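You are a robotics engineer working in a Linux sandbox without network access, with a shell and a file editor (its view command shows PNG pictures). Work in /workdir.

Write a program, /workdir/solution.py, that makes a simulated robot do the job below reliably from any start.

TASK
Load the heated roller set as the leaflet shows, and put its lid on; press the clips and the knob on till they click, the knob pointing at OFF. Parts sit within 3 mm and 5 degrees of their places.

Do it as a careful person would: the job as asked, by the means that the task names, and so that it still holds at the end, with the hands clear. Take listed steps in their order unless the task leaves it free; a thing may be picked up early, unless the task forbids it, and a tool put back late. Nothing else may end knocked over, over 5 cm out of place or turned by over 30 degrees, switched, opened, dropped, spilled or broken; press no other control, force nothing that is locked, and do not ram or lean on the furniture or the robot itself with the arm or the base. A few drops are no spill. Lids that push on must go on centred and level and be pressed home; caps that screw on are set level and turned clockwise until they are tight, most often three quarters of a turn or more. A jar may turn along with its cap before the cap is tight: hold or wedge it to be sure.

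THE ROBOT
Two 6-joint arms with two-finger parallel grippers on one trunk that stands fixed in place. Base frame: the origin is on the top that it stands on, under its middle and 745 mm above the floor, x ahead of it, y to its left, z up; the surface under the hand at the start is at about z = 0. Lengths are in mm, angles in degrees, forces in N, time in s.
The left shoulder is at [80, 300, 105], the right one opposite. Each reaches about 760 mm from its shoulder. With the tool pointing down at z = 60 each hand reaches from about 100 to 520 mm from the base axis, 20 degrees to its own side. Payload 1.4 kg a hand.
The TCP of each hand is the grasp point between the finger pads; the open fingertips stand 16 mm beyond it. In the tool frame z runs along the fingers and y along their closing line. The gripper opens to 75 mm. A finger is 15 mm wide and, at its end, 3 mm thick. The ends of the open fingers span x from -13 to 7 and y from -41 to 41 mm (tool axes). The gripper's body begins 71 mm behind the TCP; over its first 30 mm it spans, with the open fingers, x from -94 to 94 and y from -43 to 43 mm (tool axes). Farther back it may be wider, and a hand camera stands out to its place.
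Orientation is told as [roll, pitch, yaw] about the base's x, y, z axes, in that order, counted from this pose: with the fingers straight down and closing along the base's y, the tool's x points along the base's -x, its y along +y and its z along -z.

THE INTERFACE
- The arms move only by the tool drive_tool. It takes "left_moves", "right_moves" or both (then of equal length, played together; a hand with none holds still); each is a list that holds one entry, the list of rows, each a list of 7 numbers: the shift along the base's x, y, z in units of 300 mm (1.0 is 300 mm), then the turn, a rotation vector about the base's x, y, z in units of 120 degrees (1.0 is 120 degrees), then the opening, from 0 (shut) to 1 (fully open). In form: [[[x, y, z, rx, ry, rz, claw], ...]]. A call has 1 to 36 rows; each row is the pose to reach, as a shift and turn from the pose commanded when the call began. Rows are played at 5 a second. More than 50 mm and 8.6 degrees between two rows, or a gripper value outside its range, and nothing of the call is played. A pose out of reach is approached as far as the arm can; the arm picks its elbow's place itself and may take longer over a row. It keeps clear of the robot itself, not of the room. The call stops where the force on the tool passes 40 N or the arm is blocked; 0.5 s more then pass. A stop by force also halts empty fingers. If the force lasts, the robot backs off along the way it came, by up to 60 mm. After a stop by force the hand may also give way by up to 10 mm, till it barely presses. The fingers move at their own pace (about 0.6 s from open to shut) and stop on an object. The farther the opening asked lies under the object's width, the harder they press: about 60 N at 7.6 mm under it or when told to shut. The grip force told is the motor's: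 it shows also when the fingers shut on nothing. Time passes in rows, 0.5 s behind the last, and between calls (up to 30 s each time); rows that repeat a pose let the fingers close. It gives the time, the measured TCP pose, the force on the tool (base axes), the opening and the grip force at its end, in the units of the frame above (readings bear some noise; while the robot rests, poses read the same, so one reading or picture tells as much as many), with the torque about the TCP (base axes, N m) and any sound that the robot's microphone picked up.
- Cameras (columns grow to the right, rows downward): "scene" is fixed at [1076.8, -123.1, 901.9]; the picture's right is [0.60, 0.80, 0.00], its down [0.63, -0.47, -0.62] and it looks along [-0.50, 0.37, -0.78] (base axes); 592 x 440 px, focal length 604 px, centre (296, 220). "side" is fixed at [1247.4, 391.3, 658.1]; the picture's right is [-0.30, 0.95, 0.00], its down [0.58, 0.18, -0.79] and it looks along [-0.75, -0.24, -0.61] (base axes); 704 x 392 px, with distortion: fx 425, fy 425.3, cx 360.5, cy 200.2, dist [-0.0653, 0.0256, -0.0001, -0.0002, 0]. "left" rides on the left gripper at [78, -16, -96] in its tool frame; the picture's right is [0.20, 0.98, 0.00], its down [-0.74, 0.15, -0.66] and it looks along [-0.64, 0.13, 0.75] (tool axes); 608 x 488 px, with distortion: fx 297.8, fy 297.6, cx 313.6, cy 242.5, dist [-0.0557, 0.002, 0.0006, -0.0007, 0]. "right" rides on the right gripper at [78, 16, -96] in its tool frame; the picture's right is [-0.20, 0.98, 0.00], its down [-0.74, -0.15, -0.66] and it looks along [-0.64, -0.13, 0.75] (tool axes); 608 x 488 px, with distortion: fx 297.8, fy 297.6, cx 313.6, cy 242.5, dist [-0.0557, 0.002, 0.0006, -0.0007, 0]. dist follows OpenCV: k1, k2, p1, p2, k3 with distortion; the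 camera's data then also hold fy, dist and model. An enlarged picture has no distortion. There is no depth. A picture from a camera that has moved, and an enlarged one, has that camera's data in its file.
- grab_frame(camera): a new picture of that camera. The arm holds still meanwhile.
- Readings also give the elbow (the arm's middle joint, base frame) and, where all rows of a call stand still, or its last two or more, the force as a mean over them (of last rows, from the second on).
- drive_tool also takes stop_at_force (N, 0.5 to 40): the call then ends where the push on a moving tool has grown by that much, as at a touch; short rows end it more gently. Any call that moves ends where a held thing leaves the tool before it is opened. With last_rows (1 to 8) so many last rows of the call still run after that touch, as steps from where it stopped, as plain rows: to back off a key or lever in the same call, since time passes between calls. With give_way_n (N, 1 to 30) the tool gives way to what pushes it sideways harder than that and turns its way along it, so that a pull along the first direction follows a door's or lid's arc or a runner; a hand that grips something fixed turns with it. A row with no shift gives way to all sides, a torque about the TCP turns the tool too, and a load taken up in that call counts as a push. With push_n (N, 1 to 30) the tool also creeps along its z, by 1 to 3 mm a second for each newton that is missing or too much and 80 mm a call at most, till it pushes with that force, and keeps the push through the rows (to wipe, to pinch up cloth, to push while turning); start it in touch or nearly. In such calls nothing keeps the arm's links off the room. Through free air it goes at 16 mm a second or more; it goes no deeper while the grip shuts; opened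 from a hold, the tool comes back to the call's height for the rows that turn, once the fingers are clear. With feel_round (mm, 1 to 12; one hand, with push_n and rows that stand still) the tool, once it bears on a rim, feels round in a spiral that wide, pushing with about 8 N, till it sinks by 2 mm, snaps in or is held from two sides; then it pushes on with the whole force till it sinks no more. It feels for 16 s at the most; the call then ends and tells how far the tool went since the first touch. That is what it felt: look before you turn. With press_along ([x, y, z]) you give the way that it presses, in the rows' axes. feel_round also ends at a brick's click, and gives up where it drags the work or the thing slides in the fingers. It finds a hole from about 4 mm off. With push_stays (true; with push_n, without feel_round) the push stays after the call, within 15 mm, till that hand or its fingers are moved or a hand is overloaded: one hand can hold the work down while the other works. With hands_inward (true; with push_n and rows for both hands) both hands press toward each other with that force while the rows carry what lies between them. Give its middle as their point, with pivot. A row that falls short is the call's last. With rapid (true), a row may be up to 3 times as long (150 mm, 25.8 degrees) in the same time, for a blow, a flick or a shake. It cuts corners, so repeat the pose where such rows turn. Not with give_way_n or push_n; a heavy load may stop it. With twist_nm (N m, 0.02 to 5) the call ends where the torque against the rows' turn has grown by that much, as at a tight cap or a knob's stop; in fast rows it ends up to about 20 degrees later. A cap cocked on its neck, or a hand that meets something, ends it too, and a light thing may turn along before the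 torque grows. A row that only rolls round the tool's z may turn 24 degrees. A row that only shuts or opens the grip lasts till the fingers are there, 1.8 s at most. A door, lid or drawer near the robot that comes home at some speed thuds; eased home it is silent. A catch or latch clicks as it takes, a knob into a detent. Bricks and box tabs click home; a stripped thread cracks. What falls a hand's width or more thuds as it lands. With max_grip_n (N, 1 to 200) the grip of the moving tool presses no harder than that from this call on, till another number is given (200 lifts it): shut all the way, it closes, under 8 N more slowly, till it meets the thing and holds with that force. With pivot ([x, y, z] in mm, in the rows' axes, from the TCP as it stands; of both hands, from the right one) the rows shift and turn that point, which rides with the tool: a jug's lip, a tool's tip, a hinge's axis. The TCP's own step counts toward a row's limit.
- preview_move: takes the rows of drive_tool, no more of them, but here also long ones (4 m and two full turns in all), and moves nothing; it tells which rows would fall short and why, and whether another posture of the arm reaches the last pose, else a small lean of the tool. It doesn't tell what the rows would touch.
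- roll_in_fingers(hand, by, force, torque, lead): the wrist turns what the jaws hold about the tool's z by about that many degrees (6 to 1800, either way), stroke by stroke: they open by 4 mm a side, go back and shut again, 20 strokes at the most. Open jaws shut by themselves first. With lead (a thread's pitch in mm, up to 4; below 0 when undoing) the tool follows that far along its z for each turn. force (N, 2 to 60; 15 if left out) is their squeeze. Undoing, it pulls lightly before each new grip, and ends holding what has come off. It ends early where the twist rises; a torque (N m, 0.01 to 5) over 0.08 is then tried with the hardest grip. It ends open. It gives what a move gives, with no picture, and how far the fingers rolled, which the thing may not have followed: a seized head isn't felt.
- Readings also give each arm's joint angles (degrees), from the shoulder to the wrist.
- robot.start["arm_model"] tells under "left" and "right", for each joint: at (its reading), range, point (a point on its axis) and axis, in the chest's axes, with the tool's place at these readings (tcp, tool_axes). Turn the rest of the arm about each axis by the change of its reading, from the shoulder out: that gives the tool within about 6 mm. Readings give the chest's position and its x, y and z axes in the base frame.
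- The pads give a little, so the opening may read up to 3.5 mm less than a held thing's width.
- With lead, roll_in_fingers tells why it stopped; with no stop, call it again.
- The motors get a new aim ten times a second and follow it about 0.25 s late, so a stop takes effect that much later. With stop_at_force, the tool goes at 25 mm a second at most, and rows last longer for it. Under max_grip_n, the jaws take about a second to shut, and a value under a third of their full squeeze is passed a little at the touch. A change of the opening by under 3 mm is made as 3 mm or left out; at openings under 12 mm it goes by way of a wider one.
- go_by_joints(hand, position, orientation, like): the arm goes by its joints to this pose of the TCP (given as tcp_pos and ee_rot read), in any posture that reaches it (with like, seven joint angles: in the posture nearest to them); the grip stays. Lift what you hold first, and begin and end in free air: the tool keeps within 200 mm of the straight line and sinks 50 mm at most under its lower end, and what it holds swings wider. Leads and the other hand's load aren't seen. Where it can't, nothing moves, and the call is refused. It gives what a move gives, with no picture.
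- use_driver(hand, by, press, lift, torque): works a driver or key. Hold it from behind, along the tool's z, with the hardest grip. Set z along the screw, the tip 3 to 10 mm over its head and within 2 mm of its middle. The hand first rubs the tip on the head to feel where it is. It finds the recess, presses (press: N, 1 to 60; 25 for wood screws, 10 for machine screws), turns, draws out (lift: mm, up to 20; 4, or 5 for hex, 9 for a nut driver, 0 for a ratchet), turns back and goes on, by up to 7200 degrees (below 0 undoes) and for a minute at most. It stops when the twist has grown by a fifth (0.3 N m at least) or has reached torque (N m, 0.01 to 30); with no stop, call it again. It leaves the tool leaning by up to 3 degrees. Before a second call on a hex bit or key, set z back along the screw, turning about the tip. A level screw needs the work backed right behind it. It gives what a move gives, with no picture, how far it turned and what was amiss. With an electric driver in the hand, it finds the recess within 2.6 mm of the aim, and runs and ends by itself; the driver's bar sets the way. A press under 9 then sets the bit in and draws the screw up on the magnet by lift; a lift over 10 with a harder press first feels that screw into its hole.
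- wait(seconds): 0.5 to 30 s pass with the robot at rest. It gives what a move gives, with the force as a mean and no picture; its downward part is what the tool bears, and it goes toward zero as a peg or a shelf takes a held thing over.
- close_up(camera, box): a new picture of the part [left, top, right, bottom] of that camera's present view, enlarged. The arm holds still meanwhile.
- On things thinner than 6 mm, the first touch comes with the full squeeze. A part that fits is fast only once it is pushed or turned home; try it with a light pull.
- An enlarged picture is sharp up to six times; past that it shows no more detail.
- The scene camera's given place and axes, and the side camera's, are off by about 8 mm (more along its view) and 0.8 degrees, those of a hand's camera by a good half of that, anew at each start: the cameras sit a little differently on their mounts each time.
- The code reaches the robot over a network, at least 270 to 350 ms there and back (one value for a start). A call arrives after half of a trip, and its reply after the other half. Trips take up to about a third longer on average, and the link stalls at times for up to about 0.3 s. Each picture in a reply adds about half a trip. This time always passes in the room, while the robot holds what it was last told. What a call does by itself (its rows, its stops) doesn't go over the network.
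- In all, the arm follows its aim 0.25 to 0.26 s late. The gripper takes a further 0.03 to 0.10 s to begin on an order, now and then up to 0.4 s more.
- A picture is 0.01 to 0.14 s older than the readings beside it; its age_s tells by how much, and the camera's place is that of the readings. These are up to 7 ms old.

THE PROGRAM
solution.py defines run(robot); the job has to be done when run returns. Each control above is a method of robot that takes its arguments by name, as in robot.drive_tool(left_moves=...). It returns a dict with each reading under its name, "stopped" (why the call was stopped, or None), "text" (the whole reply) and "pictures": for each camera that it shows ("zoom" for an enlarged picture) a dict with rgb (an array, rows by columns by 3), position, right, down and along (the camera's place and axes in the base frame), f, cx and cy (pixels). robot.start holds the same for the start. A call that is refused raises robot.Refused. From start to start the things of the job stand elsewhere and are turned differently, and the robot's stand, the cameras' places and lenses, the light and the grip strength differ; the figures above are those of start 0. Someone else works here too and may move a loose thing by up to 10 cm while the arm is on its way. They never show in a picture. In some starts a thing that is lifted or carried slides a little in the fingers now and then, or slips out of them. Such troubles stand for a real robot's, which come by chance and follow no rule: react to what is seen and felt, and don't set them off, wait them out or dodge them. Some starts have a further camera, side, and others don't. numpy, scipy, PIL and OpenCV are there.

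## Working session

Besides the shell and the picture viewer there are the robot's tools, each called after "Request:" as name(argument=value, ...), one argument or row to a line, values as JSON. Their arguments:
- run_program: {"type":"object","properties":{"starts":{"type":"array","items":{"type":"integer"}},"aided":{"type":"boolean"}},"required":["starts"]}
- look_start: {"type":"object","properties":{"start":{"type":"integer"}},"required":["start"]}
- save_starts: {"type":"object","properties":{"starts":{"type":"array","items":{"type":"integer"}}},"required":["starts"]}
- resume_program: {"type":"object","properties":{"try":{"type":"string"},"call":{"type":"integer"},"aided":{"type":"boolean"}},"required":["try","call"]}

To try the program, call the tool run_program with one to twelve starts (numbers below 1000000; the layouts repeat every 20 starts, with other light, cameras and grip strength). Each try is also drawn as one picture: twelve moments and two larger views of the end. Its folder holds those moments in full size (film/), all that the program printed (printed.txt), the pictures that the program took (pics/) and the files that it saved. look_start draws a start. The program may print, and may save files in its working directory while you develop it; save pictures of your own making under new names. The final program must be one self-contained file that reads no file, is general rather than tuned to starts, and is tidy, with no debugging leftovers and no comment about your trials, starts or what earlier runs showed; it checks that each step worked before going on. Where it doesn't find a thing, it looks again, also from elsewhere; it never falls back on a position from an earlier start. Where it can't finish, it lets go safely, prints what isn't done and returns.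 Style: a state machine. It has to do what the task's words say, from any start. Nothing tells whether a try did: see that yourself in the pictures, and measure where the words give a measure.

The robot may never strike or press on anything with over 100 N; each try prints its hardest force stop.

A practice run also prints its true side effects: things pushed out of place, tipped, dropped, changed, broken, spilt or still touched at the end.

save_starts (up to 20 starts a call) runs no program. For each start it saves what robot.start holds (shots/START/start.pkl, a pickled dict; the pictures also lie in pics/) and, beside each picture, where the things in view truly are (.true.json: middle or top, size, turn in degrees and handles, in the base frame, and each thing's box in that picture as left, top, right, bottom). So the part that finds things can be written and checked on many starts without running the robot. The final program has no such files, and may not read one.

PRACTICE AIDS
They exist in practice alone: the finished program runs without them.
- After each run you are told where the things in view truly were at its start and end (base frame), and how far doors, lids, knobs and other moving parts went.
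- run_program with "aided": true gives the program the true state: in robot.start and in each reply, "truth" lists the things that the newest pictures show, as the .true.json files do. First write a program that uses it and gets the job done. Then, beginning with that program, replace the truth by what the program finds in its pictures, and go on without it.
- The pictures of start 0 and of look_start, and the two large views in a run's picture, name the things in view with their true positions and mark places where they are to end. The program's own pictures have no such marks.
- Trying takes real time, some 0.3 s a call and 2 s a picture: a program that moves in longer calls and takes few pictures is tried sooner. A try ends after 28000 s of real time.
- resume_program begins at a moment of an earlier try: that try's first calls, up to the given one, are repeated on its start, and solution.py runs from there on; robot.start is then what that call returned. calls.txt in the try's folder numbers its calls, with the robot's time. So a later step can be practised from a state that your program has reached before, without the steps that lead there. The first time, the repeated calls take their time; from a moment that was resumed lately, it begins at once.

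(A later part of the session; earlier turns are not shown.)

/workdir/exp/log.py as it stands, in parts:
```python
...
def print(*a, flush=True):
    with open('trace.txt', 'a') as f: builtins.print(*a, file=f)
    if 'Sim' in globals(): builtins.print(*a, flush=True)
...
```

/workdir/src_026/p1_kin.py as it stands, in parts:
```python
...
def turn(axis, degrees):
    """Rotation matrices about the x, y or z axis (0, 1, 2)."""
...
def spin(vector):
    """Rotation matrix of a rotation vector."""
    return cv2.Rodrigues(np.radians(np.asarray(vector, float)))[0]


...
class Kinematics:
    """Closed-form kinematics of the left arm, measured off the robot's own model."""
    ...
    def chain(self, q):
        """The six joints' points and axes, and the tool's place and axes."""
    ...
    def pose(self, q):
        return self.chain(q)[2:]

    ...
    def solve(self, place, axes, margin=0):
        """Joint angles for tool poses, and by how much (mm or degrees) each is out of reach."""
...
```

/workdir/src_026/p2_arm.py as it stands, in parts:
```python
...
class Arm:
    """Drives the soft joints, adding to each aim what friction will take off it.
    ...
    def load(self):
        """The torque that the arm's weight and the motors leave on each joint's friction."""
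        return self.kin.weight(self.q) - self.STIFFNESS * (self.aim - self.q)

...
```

```bash
cd /workdir && cat g1.py dr.py st.py tr.py; timeout 300 python3 g1.py 40 41 43 44 45 46 48 49 51 2>&1 | cut -c1-200 | head -120
```

```text
"""the far pinch: planned against reached"""
from st import *
def lidtruth(L,i,step):
    while 0<=i<len(L):
        for t in L[i].get('truth',[]):
            if 'lid' in t['name']: return i,t['centre'],t['yaw']
        i+=step
for n in sys.argv[1:]:
    run='runs/026_start'+n; L=pickle.load(open(run+'/log.pkl','rb')); S=states(run); keys=sorted(S)
    for k in [k for k in keys if k[1]=='grasp']:
        ld=thaw(S[k],Logged(Fake(pickle.load(open('/workdir/shots/15/start.pkl','rb')))))
        if not isinstance(ld.part,Lid) or ld.part.place[2]>30: continue
        kin=ld.pilot.kin; lid=ld.part; want=lid@ld.grasp_pose; print(n,k,'lid',lid.place,'truth',lidtruth(L,k[0],-1),'->',lidtruth(L,k[0]+1,1))
        aim=ld.arm.aim; p,R=kin.pose(aim); head=lid.world([0,0,92]); way=turn(2,bearing(lid.place-kin.base))
        for i in range(k[0],k[0]+6):
            l=L[i]
            if l['call']!='drive_tool': break
            if i>k[0]: r=np.array(l['args']['left_moves'][0][-1]); p=p+300*r[:3]; R=spin(120*r[3:6])@R
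            c=kin.solve(p,R)[0]; ld.arm.read(l); ld.arm.aim=c; ld.pilot.sync(); h=ld.hand
            print('   ',i,'tip-head (r,side,z)',(h.world([0,0,16])-head)@way,'lean %.1f'%np.degrees(np.arccos(-h.axes[2,2])),'lag',c-ld.arm.q,'F',l['left_contact_force'],'w',l['left_gripper_width'],(l['stopped'] or '')[:20],l.get('heard') or '')
            if l['stopped'] or l['left_gripper_width']<32: break
from st import *
def dump(run,a,b):
    L=pickle.load(open(f'runs/{run}/log.pkl','rb')); kin=Kinematics(L[0]); S=states('runs/'+run)
    key=max([k for k in S if k[0]<=a],key=lambda k:k[0]); ld=thaw(S[key],Logged(Fake(pickle.load(open('/workdir/shots/15/start.pkl','rb')))))
    aim=ld.arm.aim; p,R=kin.pose(aim)
    for i in range(key[0]+1,b+1):
        l=L[i]
        if l['call']=='drive_tool':
            r=np.array(l['args']['left_moves'][0][-1]); p=p+300*r[:3]; R=spin(120*r[3:6])@R; c=kin.solve(p,R)[0]; q=np.array(l['left_joint angles'])[kin.USED]
            if i>=a: print(i,'n',len(l['args']['left_moves'][0]),'tcp',l['left_tcp_pos'],'lag',c-q,'d %.0f'%norm(p-l['left_tcp_pos']),'F',l['left_contact_force'],'w',l['left_gripper_width'],(l['stopped'] or '')[:50],l.get('heard') or '')
            if l['stopped']: p,R=kin.pose(q)
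        elif l['call']=='go_by_joints':
            p=np.array(l['args']['position']); R=Rotation.from_euler('xyz',l['args']['orientation'],degrees=True).as_matrix()@turn(1,180).T
if __name__=='__main__':
    for a in sys.argv[1:]:
        run,x,y=a.split(':'); print(run); dump(run,int(x),int(y))
"""load a pickled Loader: st(path, state, k=-1)"""
from rv import *
exec(open('/workdir/exp/log.py').read().split("QUIET =")[0])
def states(d): return pickle.load(open(d+'/states.pkl','rb'))
def st(d,state,k=-1):
    S=states(d); key=[x for x in S if x[1]==state][k]; R=Logged(Fake(pickle.load(open('/workdir/shots/15/start.pkl','rb')))); return thaw(S[key],R)
del print
import sys,re
run=sys.argv[1]; a,b=int(sys.argv[2]),int(sys.argv[3]); on=False
for l in open(f'runs/{run}/trace.txt'):
    m=re.match(r'\[(\d+) ',l) or re.match(r'\s+look #(\d+)',l)
    if m: on=a<=int(m[1])<=b
    if on: print(l.rstrip()[:150])
40 (468, 'grasp') lid [817.  167.1   9.4] truth (468, [827.0, 166.0, 57.0], -89.0) -> (469, [827.0, 166.0, 57.0], -89.0)
    468 tip-head (r,side,z) [  4.1  -0.3 -10.1] lean 81.3 lag [ 0.1 -1.1  0.5 -0.2  0.2 -0.2] F [10.8, -2.7, -1.1] w 41.0  
    469 tip-head (r,side,z) [ 3.  -0.1 -1.2] lean 81.8 lag [ 0.1  0.5 -1.3  0.5  0.2 -0. ] F [-12.3, 1.6, -1.2] w 41.0  
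    470 tip-head (r,side,z) [4.2 0.2 5.2] lean 82.5 lag [ 0.1  0.3 -0.1  0.2  0.1 -0.2] F [-1.0, -0.3, 0.8] w 25.9  
41 (459, 'grasp') lid [825.7 175.4  10. ] truth (459, [828.0, 175.0, 57.0], -90.0) -> (460, [828.0, 175.0, 57.0], -90.0)
    459 tip-head (r,side,z) [ 0.9 -0.9 -7.8] lean 82.0 lag [ 0.1 -1.9  1.  -0.2  0.1 -0.2] F [7.1, -0.7, -1.4] w 41.2  
    460 tip-head (r,side,z) [ 1.   0.2 18.2] lean 83.9 lag [ 0.1  0.   0.9  0.1  0.  -0.1] F [-0.8, -0.1, -0.8] w 41.2  
    461 tip-head (r,side,z) [-0.1 -0.3  8.8] lean 82.4 lag [ 0.1 -0.6  1.5 -0.9  0.3 -0. ] F [4.4, -0.1, 0.5] w 41.2  
    462 tip-head (r,side,z) [-0.7  2.2 -7.8] lean 80.8 lag [ 0.2 -1.3  0.7 -1.  -0.1  0. ] F [8.1, -1.3, -0.6] w 41.2  
    463 tip-head (r,side,z) [ -1.1   1.2 -12.5] lean 80.5 lag [ 0.1 -0.9 -1.  -0.1 -0.   0. ] F [2.1, -0.3, 0.1] w 19.2  
43 (485, 'grasp') lid [821.9 164.9   9.6] truth (485, [823.0, 168.0, 57.0], -89.0) -> (486, [823.0, 168.0, 57.0], -89.0)
    485 tip-head (r,side,z) [ 3.6  0.5 -3.4] lean 83.3 lag [-0.  -0.9  0.4 -0.6 -0.  -0. ] F [4.3, -0.9, -0.9] w 40.9  
    486 tip-head (r,side,z) [4.5 0.6 2.6] lean 84.1 lag [ 0.  -0.9  0.9 -0.3  0.1 -0. ] F [-3.0, 0.1, -0.8] w 40.9  
    487 tip-head (r,side,z) [ 4.5 -0.3  2.8] lean 84.0 lag [ 0.  -1.   1.2 -0.5  0.2 -0.1] F [-9.3, 1.6, -1.2] w 26.4  
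44 (565, 'grasp') lid [818.6 174.2  11.1] truth (565, [827.0, 167.0, 57.0], -88.0) -> (566, [827.0, 167.0, 57.0], -88.0)
    565 tip-head (r,side,z) [ 6.2 -0.7 17.3] lean 84.0 lag [ 0.1 -0.9  2.7 -0.7  0.1 -0.2] F [-9.3, 0.7, 0.7] w 41.0  
    566 tip-head (r,side,z) [ 4.3 -0.4 15.5] lean 82.7 lag [ 0.  -1.1  3.8 -2.5  0.2  0.4] F [-5.7, 2.0, 1.1] w 41.0  
    567 tip-head (r,side,z) [  2.9   0.1 -16.5] lean 79.6 lag [-0.  -1.3 -0.1 -0.6 -0.2  0.2] F [-8.0, 1.9, -2.0] w 41.0  
    568 tip-head (r,side,z) [  2.6   0.7 -22.5] lean 79.0 lag [ 0.1 -2.3  1.1 -1.6  0.2  0.2] F [-16.2, 3.1, -2.7] w 41.0  
    569 tip-head (r,side,z) [  3.5  -0.5 -15.9] lean 79.6 lag [ 0.1 -2.7  2.8 -2.2  0.2  0.2] F [-7.7, 1.7, -1.8] w 0.0  
44 (581, 'grasp') lid [828.5 172.5  12.1] truth (581, [834.0, 166.0, 57.0], -88.0) -> (582, [834.0, 166.0, 57.0], -88.0)
    581 tip-head (r,side,z) [-1.5 -0.5  7.1] lean 84.6 lag [-0.  -1.   1.6 -1.3 -0.2  0. ] F [-1.1, 0.9, 0.0] w 42.9  
    582 tip-head (r,side,z) [-1.7  0.4 -5.1] lean 83.4 lag [-0.  -1.6  1.1 -1.1 -0.3  0.2] F [0.8, -0.1, -1.7] w 42.9  
    583 tip-head (r,side,z) [-1.3  0.8  7.8] lean 84.3 lag [ 0.1 -1.2  2.1 -1.7 -0.   0.2] F [6.8, -0.9, -1.1] w 42.9  
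    584 tip-head (r,side,z) [ -2.    1.  -10.4] lean 82.6 lag [ 0.1 -1.8  0.6 -0.9  0.1  0.2] F [2.4, -1.4, -1.2] w 42.9  
    585 tip-head (r,side,z) [-1.9 -1.3 -9.5] lean 82.8 lag [ 0.  -1.5  0.1 -0.5  0.2  0.2] F [7.3, -1.5, -2.1] w 0.0  
44 (595, 'grasp') lid [840.3 171.8  12.4] truth (595, [841.0, 165.0, 57.0], -87.0) -> (596, [841.0, 165.0, 57.0], -87.0)
    595 tip-head (r,side,z) [-9.6 -0.7 14.5] lean 87.8 lag [ 0.  -9.7 19.9 -9.8  0.  -0.1] F [-9.3, 1.4, -3.0] w 42.9  
    596 tip-head (r,side,z) [-6.7  0.6 12.3] lean 87.9 lag [ 0.2  2.9  7.8  3.8  0.4 -0.3] F [-0.3, -0.1, 12.6] w 42.9  
    597 tip-head (r,side,z) [-11.1   1.5 -11.2] lean 83.7 lag [ 0.2 -2.2  9.5 -2.5  0.3 -0. ] F [-3.8, 0.6, 4.4] w 42.9  
    598 tip-head (r,side,z) [-12.1   0.6 -12.2] lean 83.6 lag [ 0.1 -3.1 13.  -3.7  0.2 -0.2] F [-8.8, 1.3, 3.5] w 42.9  
    599 tip-head (r,side,z) [-11.7   0.7 -11.8] lean 83.8 lag [ 0.1 -3.  12.7 -3.4  0.1 -0.2] F [1.9, -0.5, 6.3] w 0.0  
44 (625, 'grasp') lid [834.1 171.6  11.5] truth (625, [841.0, 165.0, 57.0], -87.0) -> (626, [841.0, 165.0, 57.0], -87.0)
    625 tip-head (r,side,z) [-3.6 -1.4  6.2] lean 86.5 lag [ 0.2 -0.4 -0.1 -0.2  0.8 -0.8] F [-6.5, 1.2, -0.9] w 42.9  
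    626 tip-head (r,side,z) [-3.1  2.  -5. ] lean 85.8 lag [ 0.1 -1.5  0.6 -0.7 -0.1 -0. ] F [-0.2, 0.1, -1.0] w 42.9 stopped in row 4 (le 
44 (640, 'grasp') lid [834.3 170.9  11.5] truth (640, [841.0, 165.0, 57.0], -87.0) -> (641, [841.0, 165.0, 57.0], -87.0)
    640 tip-head (r,side,z) [-3.5 -0.6 -5.2] lean 85.6 lag [ 0.  -1.2  0.6 -0.7  0.  -0.1] F [8.9, -1.8, -2.0] w 42.9  
    641 tip-head (r,side,z) [-3.6  0.3  8.2] lean 86.8 lag [ 0.1  0.3 -0.7  0.4  0.3  0. ] F [-4.4, 1.4, -0.4] w 42.9  
    642 tip-head (r,side,z) [-2.3  0.4  6.5] lean 86.9 lag [ 0.1 -1.5  2.8 -1.4  0.3  0. ] F [3.4, -0.9, -0.5] w 42.9  
    643 tip-head (r,side,z) [-5.6 -0.4 -0.8] lean 84.6 lag [ 0.   0.  -0.6 -1.2  0.1  0. ] F [-20.1, 3.3, -0.5] w 42.9  
    644 tip-head (r,side,z) [-5.5 -0.3 -1. ] lean 84.6 lag [ 0.  -0.  -0.5 -1.2  0.1  0.1] F [-20.2, 3.5, -0.3] w 0.0  
44 (656, 'grasp') lid [833.5 170.5  11.3] truth (656, [841.0, 165.0, 57.0], -87.0) -> (657, [841.0, 165.0, 57.0], -87.0)
    656 tip-head (r,side,z) [-1.9 -0.6  3.7] lean 87.2 lag [ 0.1 -1.   0.4  1.1  0.2 -0.1] F [8.1, -0.6, -0.3] w 42.9  
    657 tip-head (r,side,z) [-4.3  0.1 -0.2] lean 85.7 lag [ 0.  -0.  -0.9  0.2 -0.2  0.2] F [-6.7, 1.5, -1.0] w 42.9  
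    658 tip-head (r,side,z) [-3.2 -0.9 -1.1] lean 86.2 lag [-0.  -0.5 -0.6  0.9 -0.1  0.2] F [7.8, -0.7, -0.8] w 0.0  
44 (670, 'grasp') lid [840.4 170.8  11.2] truth (670, [847.0, 164.0, 57.0], -87.0) -> (671, [847.0, 164.0, 57.0], -87.0)
    670 tip-head (r,side,z) [-9.5  0.1 -1.4] lean 86.1 lag [ 0.  -0.3 -1.2  1.1 -0.2  0.1] F [7.9, -1.1, -0.9] w 42.9  
    671 tip-head (r,side,z) [-9.6  0.1 -3.3] lean 85.9 lag [ 0.  -0.3 -1.5  1.3 -0.2  0. ] F [3.8, -0.6, -0.4] w 0.0  
44 (683, 'grasp') lid [841.  170.3  11.7] truth (683, [847.0, 164.0, 57.0], -87.0) -> (684, [847.0, 164.0, 57.0], -87.0)
    683 tip-head (r,side,z) [-5.5 -1.1  9.6] lean 89.6 lag [ 0.  -2.1  3.6 -0.3  0.1 -0.1] F [6.3, -0.2, -0.7] w 42.9  
    684 tip-head (r,side,z) [-8.7 -0.  13.5] lean 88.0 lag [ 0.1  0.2  0.6 -0.8 -0.  -0. ] F [-22.0, 4.3, -0.4] w 42.9  
    685 tip-head (r,side,z) [ -9.5   0.9 -14.5] lean 85.2 lag [ 0.1 -1.2  0.4 -1.7  0.1 -0.1] F [-6.9, 1.8, 1.9] w 42.9 stopped in row 5 (le 
44 (698, 'grasp') lid [841.7 170.2  10.9] truth (698, [847.0, 164.0, 57.0], -87.0) -> (699, [847.0, 164.0, 57.0], -87.0)
    698 tip-head (r,side,z) [-9.2  0.6 12.2] lean 89.2 lag [ 0.   0.3  0.2  0.2 -0.3  0.2] F [-14.2, 2.4, 1.1] w 42.9  
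    699 tip-head (r,side,z) [-10.2  -1.  -19.9] lean 85.7 lag [-0.  -2.1  1.4 -1.9 -0.1  0.1] F [13.8, -1.9, -2.2] w 42.9  
    700 tip-head (r,side,z) [-11.3  -1.1  -7.3] lean 86.7 lag [ 0.   0.2 -2.1  0.9  0.2  0.1] F [3.8, -1.1, -0.3] w 42.9  
    701 tip-head (r,side,z) [-10.4   0.9  -1.7] lean 87.8 lag [ 0.1 -0.1 -0.2 -0.5 -0.1  0.1] F [-10.9, 1.4, 0.4] w 42.9  
    702 tip-head (r,side,z) [-9.7  0.3  6.4] lean 88.8 lag [ 0.1  0.1  0.1  0.   0.1 -0. ] F [-11.3, 2.3, -0.4] w 0.0  
45 (480, 'grasp') lid [820.1 167.3   9.8] truth (480, [820.0, 162.0, 57.0], -91.0) -> (481, [820.0, 162.0, 57.0], -91.0)
    480 tip-head (r,side,z) [ 2.5 -2.7 -5. ] lean 81.7 lag [-0.1  1.  -3.2  1.5 -0.1  0. ] F [-7.3, 2.4, -1.0] w 41.1  
    481 tip-head (r,side,z) [ 3.5 -0.3 -5.1] lean 82.6 lag [ 0.   0.2 -1.9  1.4 -0.  -0. ] F [11.9, -2.0, -0.3] w 41.1  
    482 tip-head (r,side,z) [ 5.1  2.8 17.1] lean 85.1 lag [ 0.2  0.7  0.   0.9 -0.1 -0.1] F [-13.6, 2.5, -0.3] w 41.1  
    483 tip-head (r,side,z) [ 6.4 -0.2 10.1] lean 84.0 lag [ 0.1 -1.5  4.  -1.6 -0.  -0. ] F [-3.2, 0.7, 0.0] w 41.1  
    484 tip-head (r,side,z) [7.  0.5 9.5] lean 84.4 lag [ 0.1 -1.5  3.5 -0.6  0.  -0. ] F [-2.3, 0.8, -0.2] w 0.0  
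45 (495, 'grasp') lid [819.6 168.6   9.8] truth (495, [820.0, 162.0, 57.0], -91.0) -> (496, [820.0, 162.0, 57.0], -91.0)
    495 tip-head (r,side,z) [3.3 0.4 1.5] lean 82.5 lag [ 0.1  1.2 -2.9  1.9  0.2 -0.1] F [-1.6, 1.1, -0.3] w 43.0  
    496 tip-head (r,side,z) [ 3.1 -0.5  1.5] lean 82.4 lag [ 0.   1.3 -2.9  1.9  0.1 -0.1] F [2.5, -1.2, 0.8] w 26.5  
46 (504, 'grasp') lid [820.4 149.9   9.8] truth (504, [822.0, 154.0, 57.0], -92.0) -> (505, [822.0, 154.0, 57.0], -92.0)
    504 tip-head (r,side,z) [ -1.8  -0.7 -10.9] lean 81.1 lag [-0.   0.6 -2.7  1.4 -0.1 -0.2] F [-1.1, 0.0, -1.8] w 40.9  
    505 tip-head (r,side,z) [-2.7  0.9  0.6] lean 82.4 lag [ 0.1  1.9 -3.5  1.6 -0.  -0.1] F [7.9, -2.0, 0.7] w 40.9  
    506 tip-head (r,side,z) [ -3.8   0.7 -10.9] lean 81.5 lag [ 0.1  0.8 -2.  -0.2 -0.1 -0.1] F [0.1, 0.0, 1.7] w 40.9 stopped in row 3 (le 
46 (520, 'grasp') lid [820.1 150.8   9.4] truth (520, [822.0, 154.0, 57.0], -92.0) -> (521, [822.0, 154.0, 57.0], -92.0)
    520 tip-head (r,side,z) [ -1.8  -0.6 -13.1] lean 80.3 lag [ 0.  -0.8  0.7 -1.1 -0.   0. ] F [6.6, -1.7, -0.9] w 43.1  
    521 tip-head (r,side,z) [ -1.2  -1.2 -12.3] lean 80.7 lag [-0.  -0.6 -0.2  0.1 -0.  -0.1] F [-1.1, 0.1, -1.4] w 43.1  
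    522 tip-head (r,side,z) [-1.7  1.   3.1] lean 82.1 lag [ 0.1  1.3 -2.4  1.4 -0.1 -0.1] F [7.4, -1.3, 0.7] w 43.1  
    523 tip-head (r,side,z) [-1.7 -0.6 -5.6] lean 81.8 lag [ 0.   0.3 -1.5  0.8 -0.1 -0.2] F [6.6, -1.5, 0.0] w 43.1  
    524 tip-head (r,side,z) [-1.7 -2.  -5.2] lean 81.9 lag [-0.1  0.4 -1.5  0.8 -0.  -0.2] F [9.9, -1.0, 0.2] w 26.0  
48 (537, 'grasp') lid [817.3 161.1   9.9] truth (537, [823.0, 166.0, 57.0], -91.0) -> (538, [823.0, 166.0, 57.0], -91.0)
    537 tip-head (r,side,z) [ 5.4 -0.6 10.3] lean 83.4 lag [-0.  -0.1  0.7  0.3  0.1  0. ] F [-2.6, 1.0, -0.5] w 41.0  
    538 tip-head (r,side,z) [ 3.2 -0.1 -4.5] lean 81.5 lag [-0.   0.1 -1.6  0.9 -0.1  0.1] F [2.8, -0.3, -1.2] w 41.0  
    539 tip-head (r,side,z) [ 4.1 -0.  -7.5] lean 81.9 lag [-0.  -0.4 -0.9  0.8 -0.   0.2] F [8.3, -1.9, -0.5] w 41.0  
    540 tip-head (r,side,z) [ 3.7  0.8 -7. ] lean 81.9 lag [ 0.  -0.3 -0.7  0.5 -0.1  0.1] F [-8.2, 1.5, 0.3] w 41.0  
    541 tip-head (r,side,z) [ 3.3  0.4 -5.8] lean 81.6 lag [ 0.1 -0.4 -0.  -0.4  0.   0. ] F [-3.9, 0.9, -0.5] w 26.5  
49 (487, 'grasp') lid [807.8 149.1  11.6] truth (487, [819.0, 163.0, 57.0], -91.0) -> (488, [819.0, 162.0, 57.0], -91.0)
    487 tip-head (r,side,z) [ 3.7  0.7 -3.9] lean 79.7 lag [ 0.  -0.5  0.1 -0.3  0.1 -0.1] F [10.9, -2.6, 0.2] w 40.8  
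    488 tip-head (r,side,z) [ 2.9  1.  -6.5] lean 79.3 lag [ 0.  -0.3 -0.6 -0.1  0.  -0.1] F [-1.7, 0.9, 0.2] w 26.7  
51 (560, 'grasp') lid [838.5 162.9  10.5] truth (560, [828.0, 164.0, 57.0], -92.0) -> (561, [828.0, 164.0, 57.0], -92.0)
    560 tip-head (r,side,z) [ -8.4   0.8 -13.8] lean 84.9 lag [-0.  -0.9 -0.9  0.2 -0.4  0.1] F [-5.7, 0.9, -2.1] w 40.8  
    561 tip-head (r,side,z) [-7.3  1.2  2.6] lean 86.6 lag [ 0.  -0.7  0.5  0.3 -0.1  0. ] F [0.0, 0.1, -1.0] w 40.8  
    562 tip-head (r,side,z) [-7.3 -0.1  1.4] lean 86.3 lag [-0.  -0.8  0.6 -0.1 -0.1  0. ] F [1.8, -0.3, -0.6] w 40.8  
    563 tip-head (r,side,z) [-7.8 -0.1  1.6] lean 86.3 lag [-0.  -0.1 -0.8  0.5 -0.2  0. ] F [0.8, 0.0, -1.0] w 0.0  
51 (575, 'grasp') lid [840.3 162.6  10.6] truth (575, [830.0, 163.0, 57.0], -92.0) -> (576, [830.0, 163.0, 57.0], -92.0)
    575 tip-head (r,side,z) [-9.8  0.2  2.3] lean 87.6 lag [ 0.   1.3 -2.8  0.8 -0.1  0.1] F [-5.1, 0.7, -0.5] w 42.8  
    576 tip-head (r,side,z) [-10.4  -1.5  -3.1] lean 88.1 lag [-0.1  1.1 -3.3  1.2 -0.   0. ] F [4.7, -0.9, -0.6] w 42.8  
    577 tip-head (r,side,z) [-7.3  0.5 -1.8] lean 88.5 lag [ 0.1 -1.3  2.4 -1.6  0.2  0.1] F [2.4, -0.3, -1.3] w 42.8  
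    578 tip-head (r,side,z) [-8.4 -0.1  1.1] lean 88.1 lag [-0.   0.3 -0.9  0.5 -0.   0.1] F [2.7, -2.0, -0.4] w 42.8  
    579 tip-head (r,side,z) [-8.4  0.   1.7] lean 88.2 lag [-0.   0.4 -1.1  0.7 -0.   0.1] F [3.1, -0.9, -0.2] w 0.0  
```

```bash
cd /workdir && cat > h1.py <<'EOF'
"""true lag from force/moment against tracked lag"""
from st import *
def track(run):
    L=pickle.load(open(f'runs/{run}/log.pkl','rb')); kin=Kinematics(L[0]); out=[]; p=R=None
    for i,l in enumerate(L):
        if l['call']=='go_by_joints':
            p=np.array(l['args']['position']); R=Rotation.from_euler('xyz',l['args']['orientation'],degrees=True).as_matrix()@turn(1,180).T
        elif l['call']=='drive_tool' and p is not None:
            r=np.array(l['args']['left_moves'][0][-1]); p=p+300*r[:3]; R=spin(120*r[3:6])@R
            if l['stopped'] or 'out of reach' in l['text']: p=None; continue
        else: continue
        c=kin.solve(p,R)[0]; q=np.array(l['left_joint angles'])[kin.USED]
        pts,lines,place,_=kin.chain(q)
        tau=np.cross(lines,place-pts)@np.array(l['left_contact_force'])/1000+lines@np.array(l['left_moment'])
        out.append((i,q,c,-tau/Arm.STIFFNESS,l['left_joint angles'][2],l))
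    return kin,out
if __name__=='__main__':
    kin,o=track('026_start45')
    q=np.array([x[1] for x in o]); c=np.array([x[2] for x in o]); t=np.array([x[3] for x in o])
    for lo,hi in ((0,25),(25,35),(35,50),(50,80),(80,160)):
        m=(q[:,2]>lo)&(q[:,2]<=hi)
        if m.sum()>2: print(lo,hi,m.sum(),'slope',np.array([np.polyfit((c-q)[m,j],t[m,j],1)[0] for j in range(6)]).round(2),'rms diff',np.round(100*(c-q-t)[m].std(0)),'mean',np.round(100*(c-q-t)[m].mean(0)))
    for x in o:
        if 474<=x[0]<=500: print(x[0],'q',x[1],'lag',x[2]-x[1],'tau',x[3],'j3',x[4],len(x[5]['args'].get('left_moves',[[]])[0]))
    print(kin.links,kin.bend,kin.tool,kin.limits,kin.shoulder,kin.base)
EOF
timeout 200 python3 h1.py; python3 - <<'EOF'
import pickle
L=pickle.load(open('/workdir/runs/026_start45/log.pkl','rb'))
print(L[483]['text']); print(L[482]['text'])
EOF
```

```text
0 25 4 slope [-15.6  -2.4   0.1  -1.1  28.6   0.8] rms diff [ 22.  90. 250. 118.  44.  17.] mean [ 11. -94. 227. -84. -11.  -6.]
25 35 15 slope [-0.6  0.1 -0.1  1.3 -0.   1. ] rms diff [ 26. 106. 168. 712.  42.  31.] mean [  -6.   47. -190.  -49.   20.   -8.]
35 50 61 slope [-0.4  0.   0.1 -1.2 -0.6  1. ] rms diff [ 28. 100. 139. 861.  64.  50.] mean [   1.  -50. -110. -474.   -0.    6.]
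50 80 167 slope [-0.   0.8  0.9 -1.7  0.7  0.4] rms diff [ 26.  78.  97. 623.  63.  43.] mean [   1.  -10.  -67. -118.    8.    3.]
80 160 149 slope [1.1 0.9 0.9 0.9 1.2 0.2] rms diff [ 24.  38.  43. 233.  78.  39.] mean [ -2.   5. -26.  16.   7.  -5.]
475 q [ 7.2 42.7 47.  44.  79.7 -4. ] lag [ 0.2 -1.6  0.2 -0.   0.2  0.1] tau [ 0.1 -1.3 -1.1 -4.8 -0.4  0.2] j3 0.0 12
477 q [10.  58.  25.1 33.2 89.7  4.9] lag [-0.   0.3 -1.7  2.4 -0.3 -0.2] tau [ 0.2  0.3  0.5  5.1 -0.3 -0. ] j3 0.0 10
479 q [ 9.9 73.4 26.7 -5.5 89.4  4.7] lag [ 0.1  0.8 -2.5  2.7  0.   0. ] tau [-0.1 -0.   0.3  3.   0.  -0.1] j3 0.0 20
480 q [10.1 74.8 27.4 -4.2 89.5  4.7] lag [-0.1  1.1 -3.2  1.4 -0.1  0. ] tau [ 0.6 -0.5 -0.7 -4.4 -0.9  0.5] j3 0.0 9
481 q [10.1 74.6 29.  -6.5 90.2  4.6] lag [ 0.1  0.2 -2.   1.4  0.  -0. ] tau [ 0.1 -0.2  0.5  4.5 -0.2  0.1] j3 0.0 5
482 q [10.  73.5 28.6 -7.4 90.5  4.7] lag [ 0.2  0.7 -0.   0.9 -0.1 -0.1] tau [ 0.1  0.1 -0.6 -5.2 -0.2 -0.1] j3 0.0 5
483 q [10.  75.9 24.2 -4.3 89.8  4.7] lag [ 0.1 -1.5  4.  -1.6 -0.  -0. ] tau [ 0.   0.1 -0.  -0.5  0.2  0.1] j3 0.0 5
484 q [10.  75.9 24.8 -5.3 89.8  4.7] lag [ 0.1 -1.5  3.4 -0.6 -0.  -0. ] tau [ 0.2 -0.  -0.1 -0.6 -0.4  0.3] j3 0.0 1
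485 q [10.  75.9 24.8 -5.3 89.8  4.7] lag [ 0.1 -1.5  3.4 -0.6 -0.  -0. ] tau [-0.4 -0.2 -0.2 -0.9  0.8 -0.2] j3 0.0 1
486 q [10.  63.5 25.2 -5.1 89.8  4.8] lag [ 0.1  0.6 -0.8  0.  -0.1 -0.1] tau [ 0.1  0.3  0.2  0.6 -0.3 -0.2] j3 0.0 15
487 q [ -5.3  33.7  47.   65.8  63.4 -27.9] lag [ 0.1  0.  -1.3 -0.   0.4  0.3] tau [-0.1 -0.4 -0.5 -2.8 -0.  -0.2] j3 0.0 16
489 q [ 7.5 41.4 48.1 44.4 80.1 -3.8] lag [-0.2 -0.8 -0.6 -0.3 -0.1 -0.1] tau [ -0.5  -1.8  -2.1 -11.3   0.9  -0.4] j3 0.0 11
491 q [ 9.9 57.  26.4 34.1 89.8  4.7] lag [-0.1  1.4 -3.3  1.7 -0.4 -0. ] tau [-0.1 -1.1 -1.1 -7.   0.2  0.2] j3 0.0 10
493 q [ 9.8 73.  28.4 -5.3 89.4  4.8] lag [ 0.1  0.6 -3.1  2.   0.  -0.1] tau [ 0.1 -0.6  0.2  3.7 -0.3  0.1] j3 0.0 20
494 q [ 9.8 71.8 30.1 -7.  89.4  4.4] lag [ 0.1  0.8 -2.1  1.4  0.   0.1] tau [ 0.1  0.5  0.7  4.  -0.4  0. ] j3 0.0 5
495 q [ 9.8 74.1 28.2 -5.1 89.3  4.8] lag [ 0.1  1.3 -2.9  1.9  0.1 -0.1] tau [ 0.4 -0.2 -0.2 -1.2 -0.8  0.1] j3 0.0 8
496 q [ 9.8 74.1 28.3 -5.1 89.3  4.8] lag [ 0.1  1.3 -3.   1.9  0.1 -0.1] tau [-0.4  0.3  0.3  1.6  0.7 -0.1] j3 0.0 1
497 q [ 9.8 73.9 24.7  0.1 89.3  4.8] lag [ 0.1 -0.9 -2.5 -1.5 -0.   0. ] tau [-0.1 -1.5 -0.5  1.1 -0.2  0.1] j3 0.0 9
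498 q [ 24.6   2.8 116.4 -19.3 104.    7.2] lag [-0.  -1.3 -1.2 -2.4 -0.1 -0.1] tau [ 0.2 -1.2 -0.9 -3.5 -0.2  0. ] j3 0.0 19
499 q [ 24.7   2.9 116.4 -19.4 104.    7.1] lag [ 0.  -0.4 -0.9 -2.6  0.1 -0.3] tau [-0.2 -0.7 -1.2 -4.5  0.4 -0.1] j3 0.0 5
500 q [ 24.8   2.9 116.4 -19.5 104.1   6.9] lag [-0.  -0.4 -0.9 -2.7  0.1 -0.2] tau [-0.4 -0.2 -0.2 -0.8  1.1 -0.4] j3 0.0 5
[264.  252.2  74. ] -13.775028029761629 [ 44.    0.1 166.3] [[-145.   170. ]
 [ -85.   115. ]
 [  18.8  172. ]
 [ -85.    85. ]
 [   5.   175. ]
 [-115.   115. ]] [ 20.    0.  104.9] [ 59.9 300.    0. ]
time: 910.1
left_tcp_pos: [810.2, 163.5, 117.6]
left_ee_rot: [-38.9, -82.6, 29.0]
left_contact_force: [-3.2, 0.7, 0.0]
left_moment: [-0.01, -0.14, -0.04]
left_gripper_width: 41.1
left_finger_force: 0.1
left_joint angles: [10.0, 75.9, 0.0, 24.2, -4.3, 89.8, 4.7]
left_elbow: [332.0, 252.1, 168.9]
right_tcp_pos: [400.7, -292.9, 122.0]
right_ee_rot: [0.9, 0.3, -0.5]
right_contact_force: [-0.5, 0.6, -0.7]
right_moment: [-0.02, -0.01, 0.0]
right_gripper_width: 75.0
right_finger_force: 0.0
right_joint angles: [0.6, 25.7, 0.0, 73.7, 80.9, 89.0, 1.0]
right_elbow: [194.0, -299.0, 342.9]
left joints allow a turn about the tool's z of: [120.0, -110.0]
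chest position: [-0.1, 0.0, 104.9]
chest axes: [[1.0, 0.0, 0.0], [0.0, 1.0, 0.0], [0.0, 0.0, 1.0]]
time: 908.0
left_tcp_pos: [809.3, 166.0, 123.8]
left_ee_rot: [-44.1, -83.4, 34.9]
left_contact_force: [-13.6, 2.5, -0.3]
left_moment: [-0.03, -0.04, 0.04]
left_gripper_width: 41.1
left_finger_force: 0.1
left_joint angles: [10.0, 73.5, 0.0, 28.6, -7.4, 90.5, 4.7]
left_elbow: [329.1, 253.0, 180.0]
right_tcp_pos: [400.7, -292.9, 122.1]
right_ee_rot: [0.9, 0.3, -0.5]
right_contact_force: [-0.5, 0.1, -0.8]
right_moment: [-0.01, 0.03, -0.02]
right_gripper_width: 75.0
right_finger_force: 0.0
right_joint angles: [0.6, 25.7, 0.0, 73.7, 80.9, 89.0, 1.0]
right_elbow: [194.0, -299.0, 342.9]
left joints allow a turn about the tool's z of: [120.0, -110.0]
chest position: [-0.1, 0.0, 104.9]
chest axes: [[1.0, 0.0, 0.0], [0.0, 1.0, 0.0], [0.0, 0.0, 1.0]]
```

```bash
cd /workdir && cat > h2.py <<'EOF'
from st import *
def rows(run,a,b):
    L=pickle.load(open(f'runs/{run}/log.pkl','rb')); kin=Kinematics(L[0]); p=R=None
    for i,l in enumerate(L[:b+1]):
        if l['call']=='go_by_joints':
            p=np.array(l['args']['position']); R=Rotation.from_euler('xyz',l['args']['orientation'],degrees=True).as_matrix()@turn(1,180).T
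        elif l['call']=='drive_tool' and p is not None:
            T=np.array(l['args']['left_moves'][0]); cs=[kin.solve(p+300*r[:3],spin(120*r[3:6])@R)[0] for r in T]
            r=T[-1]; p=p+300*r[:3]; R=spin(120*r[3:6])@R
            q=np.array(l['left_joint angles'])[kin.USED]
            if i>=a: print(i,' '.join(str(c[1:4]) for c in cs[-5:]),'-> q',q[1:4],'dt %.1f'%(l['time']-L[i-1]['time']),'tcp-cmd',np.array(l['left_tcp_pos'])-p, 'fk-tcp',kin.pose(q)[0]-l['left_tcp_pos'])
for a in sys.argv[1:]:
    run,x,y=a.split(':'); print(run); rows('026_start'+run,int(x),int(y))
EOF
timeout 200 python3 h2.py 45:477:496 41:455:463 44:562:569
```

```text
45Traceback (most recent call last):
  File "/workdir/h2.py", line 13, in <module>
    run,x,y=a.split(':'); print(run); rows('026_start'+run,int(x),int(y))
                                      ~~~~^^^^^^^^^^^^^^^^^^^^^^^^^^^^^^^
  File "/workdir/h2.py", line 11, in rows
    if i>=a: print(i,' '.join(str(c[1:4]) for c in cs[-5:]),'-> q',q[1:4],'dt %.1f'%(l['time']-L[i-1]['time']),'tcp-cmd',np.array(l['left_tcp_pos'])-p, 'fk-tcp',kin.pose(q)[0]-l['left_tcp_pos'])
                                                                                               ~~~~~~^^^^^^^^
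KeyError: 'time'
```

```bash
cd /workdir && sed -i "s/,'dt %.1f'%(l\['time'\]-L\[i-1\]\['time'\])//" h2.py && timeout 200 python3 h2.py 45:477:496 41:455:463 44:562:569
```

```text
45
477 [60.8 21.7 33.5] [60.6 22.1 33.8] [60.6 22.1 33.8] [60.6 22.1 33.8] [58.3 23.4 35.6] -> q [58.  25.1 33.2] tcp-cmd [ 4.  -0.9 -0.1] fk-tcp [ 0.1  0.5 -0.7]
479 [76.7 22.8 -4.6] [76.6 22.8 -4.6] [76.6 22.8 -4.6] [76.6 22.8 -4.6] [74.2 24.2 -2.8] -> q [73.4 26.7 -5.5] tcp-cmd [0.9 0.3 0.2] fk-tcp [-0.1  0.4  0.1]
480 [78.2 22.9 -1. ] [78.4 22.8 -1. ] [78.4 22.8 -1. ] [78.4 22.8 -1. ] [75.9 24.2 -2.8] -> q [74.8 27.4 -4.2] tcp-cmd [-1.9 -0.9 -7.7] fk-tcp [-0.1 -0.2  0.7]
481 [74.8 27.  -5.9] [74.8 27.  -6.9] [74.8 27.  -6.9] [74.8 27.  -6.9] [74.8 27.  -5.1] -> q [74.6 29.  -6.5] tcp-cmd [-0.3  0.6 -8.2] fk-tcp [-0.1  0.1 -0.7]
482 [72.  28.6 -7.9] [71.8 28.6 -8.2] [71.8 28.6 -8.2] [71.8 28.6 -8.2] [74.2 28.6 -6.5] -> q [73.5 28.6 -7.4] tcp-cmd [ 1.5  2.8 13.1] fk-tcp [-0.2 -0.2  0.1]
483 [75.9 28.2 -5.5] [76.8 28.2 -4.3] [76.8 28.2 -4.3] [76.8 28.2 -4.3] [74.4 28.2 -5.9] -> q [75.9 24.2 -4.3] tcp-cmd [2.8 0.2 8.7] fk-tcp [-0.2  0.1 -0.1]
484 [74.4 28.2 -5.9] -> q [75.9 24.8 -5.3] tcp-cmd [3.5 0.6 8. ] fk-tcp [-0.3 -0.4 -0.4]
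485 [74.4 28.2 -5.9] -> q [75.9 24.8 -5.3] tcp-cmd [3.4 0.4 8. ] fk-tcp [-0.2 -0.2 -0.4]
486 [62.7 24.4 -5.1] [61.9 24.4 -5.1] [61.9 24.4 -5.1] [61.9 24.4 -5.1] [64.1 24.4 -5.1] -> q [63.5 25.2 -5.1] tcp-cmd [-0.5  1.1  1.1] fk-tcp [-0.3 -0.1 -0.2]
487 [31.9 47.1 67.9] [32.1 47.  67.1] [32.1 47.  67.1] [32.1 47.  67.1] [33.7 45.7 65.8] -> q [33.7 47.  65.8] tcp-cmd [-2.3  0.1 -6.7] fk-tcp [-0.3 -0.   0.1]
489 [42.5 48.9 42.2] [42.5 48.8 42.7] [42.5 48.8 42.7] [42.5 48.8 42.7] [40.6 47.5 44.1] -> q [41.4 48.1 44.4] tcp-cmd [ -1.3  -1.8 -11.9] fk-tcp [-0.1  0.6 -0.4]
491 [60.7 21.5 34. ] [60.4 21.8 34.3] [60.4 21.8 34.3] [60.4 21.8 34.3] [58.4 23.1 35.8] -> q [57.  26.4 34.1] tcp-cmd [-0.4  0.8 -3.2] fk-tcp [-0.4 -0.2  0.4]
493 [75.8 24.  -4.8] [75.8 24.  -4.8] [75.8 24.  -4.8] [75.8 24.  -4.8] [73.6 25.3 -3.3] -> q [73.  28.4 -5.3] tcp-cmd [ -0.6   0.5 -10. ] fk-tcp [ 0.   0.2 -0.5]
494 [70.6 28.  -6.6] [70.4 28.  -7.1] [70.4 28.  -7.1] [70.4 28.  -7.1] [72.6 28.  -5.6] -> q [71.8 30.1 -7. ] tcp-cmd [-0.6  0.9 -2.7] fk-tcp [-0.   0.2  0.3]
495 [77.2 24.3 -1.8] [77.5 24.  -1.8] [77.5 24.  -1.8] [77.5 24.  -1.8] [75.4 25.3 -3.2] -> q [74.1 28.2 -5.1] tcp-cmd [-0.7  1.  -0.6] fk-tcp [-0.1 -0.5  0.6]
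496 [75.4 25.3 -3.2] -> q [74.1 28.3 -5.1] tcp-cmd [-0.9  0.3 -0.6] fk-tcp [-0.1  0.2 -0.2]
41
456 [76.8 22.4 -4.6] [76.8 22.4 -4.6] [76.8 22.4 -4.6] [76.8 22.4 -4.6] [74.4 23.3 -3. ] -> q [76.  21.7 -3. ] tcp-cmd [ 1.5 -1.4 -6.6] fk-tcp [ 0.2 -0.2 -0.4]
457 [73.  21.8 -1.7] [72.6 21.8 -0.2] [72.6 21.8 -0.2] [72.6 21.8 -0.2] [75.  21.8 -1.8] -> q [75.7 19.2 -0.2] tcp-cmd [0.1 0.2 6.1] fk-tcp [0.  0.4 0.3]
458 [77.6 19.3  0.8] [78.5 19.3  1.4] [78.5 19.3  1.4] [78.5 19.3  1.4] [76.1 19.3 -0.1] -> q [77.6 15.6  1.5] tcp-cmd [0.7 0.9 5.5] fk-tcp [ 0.1 -0.2 -1.1]
459 [78.2 24.2 -4.6] [78.3 24.3 -4.6] [78.3 24.3 -4.6] [78.3 24.3 -4.6] [75.9 23.3 -3.2] -> q [77.8 22.3 -3. ] tcp-cmd [  1.    0.5 -16.6] fk-tcp [0.  0.1 0.4]
460 [74.9 22.4 -2.2] [74.  22.4 -1. ] [74.  22.4 -1. ] [74.  22.4 -1. ] [76.3 22.4 -2.4] -> q [76.3 21.5 -2.5] tcp-cmd [0.9 1.2 7.8] fk-tcp [-0.  -0.4  0.2]
461 [78.  21.6 -1.4] [78.9 21.6 -0.1] [78.9 21.6 -0.1] [78.9 21.6 -0.1] [76.7 21.6 -1.6] -> q [77.3 20.1 -0.6] tcp-cmd [0.4 0.9 0.9] fk-tcp [-0.2  0.1 -0.1]
462 [79.  20.1  0.3] [79.6 20.1  0.6] [79.6 20.1  0.6] [79.6 20.1  0.6] [77.4 20.1 -0.8] -> q [78.7 19.4  0.2] tcp-cmd [ -0.2   2.5 -15.2] fk-tcp [0.  0.1 0.1]
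463 [77.4 20.1 -0.8] -> q [78.3 21.1 -0.8] tcp-cmd [ -0.7   1.9 -19.9] fk-tcp [ 0.2  0.5 -0.3]
44
562 [74.8 25.2 -7.3] [74.8 25.2 -7.3] [74.8 25.2 -7.3] [74.8 25.2 -7.3] [72.6 26.1 -6. ] -> q [74.9 25.3 -6. ] tcp-cmd [  1.8   0.6 -23.4] fk-tcp [ 0.2 -0.7  0.4]
563 [72.  25.5 -4.9] [70.5 25.5 -3.9] [70.5 25.5 -3.9] [70.5 25.5 -3.9] [72.8 25.5 -5.2] -> q [73.9 25.4 -4.2] tcp-cmd [ -0.4   0.2 -18. ] fk-tcp [ 0.2  0.3 -0.2]
564 [70.9 25.5 -5.7] [70.4 25.5 -6.7] [70.4 25.5 -6.7] [70.4 25.5 -6.7] [72.7 25.5 -5.5] -> q [72.5 22.9 -5.2] tcp-cmd [ 0.3  0.7 22.7] fk-tcp [ 0.3 -0.3  1. ]
565 [76.4 25.2 -4.9] [76.5 25.2 -4.9] [76.5 25.2 -4.9] [76.5 25.2 -4.9] [74.3 26.1 -6.1] -> q [75.1 23.3 -5.3] tcp-cmd [1.3 0.  9.3] fk-tcp [ 0.3 -0.3  1.1]
566 [74.5 24.4 -4.5] [74.5 26.1 -3.8] [74.5 26.1 -3.8] [74.5 26.1 -3.8] [74.5 25.2 -5. ] -> q [75.6 21.4 -2.5] tcp-cmd [0.3 0.4 7.8] fk-tcp [0.2 0.2 0.7]
567 [77.2 21.9 -1.9] [78.3 21.9 -1.5] [78.3 21.9 -1.5] [78.3 21.9 -1.5] [76.1 21.9 -2.5] -> q [77.4 21.9 -1.9] tcp-cmd [ -0.5   0.8 -20. ] fk-tcp [0.1 0.1 0.6]
568 [74.6 22.3 -3.5] [73.7 22.3 -3.9] [73.7 22.3 -3.9] [73.7 22.3 -3.9] [75.8 22.3 -2.9] -> q [78.1 21.2 -1.3] tcp-cmd [ -0.6   1.5 -26.7] fk-tcp [ 0.2 -0.5  0.6]
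569 [75.8 22.3 -2.9] -> q [78.6 19.5 -0.7] tcp-cmd [  0.1   0.5 -20.5] fk-tcp [ 0.3  0.1 -0.2]
```

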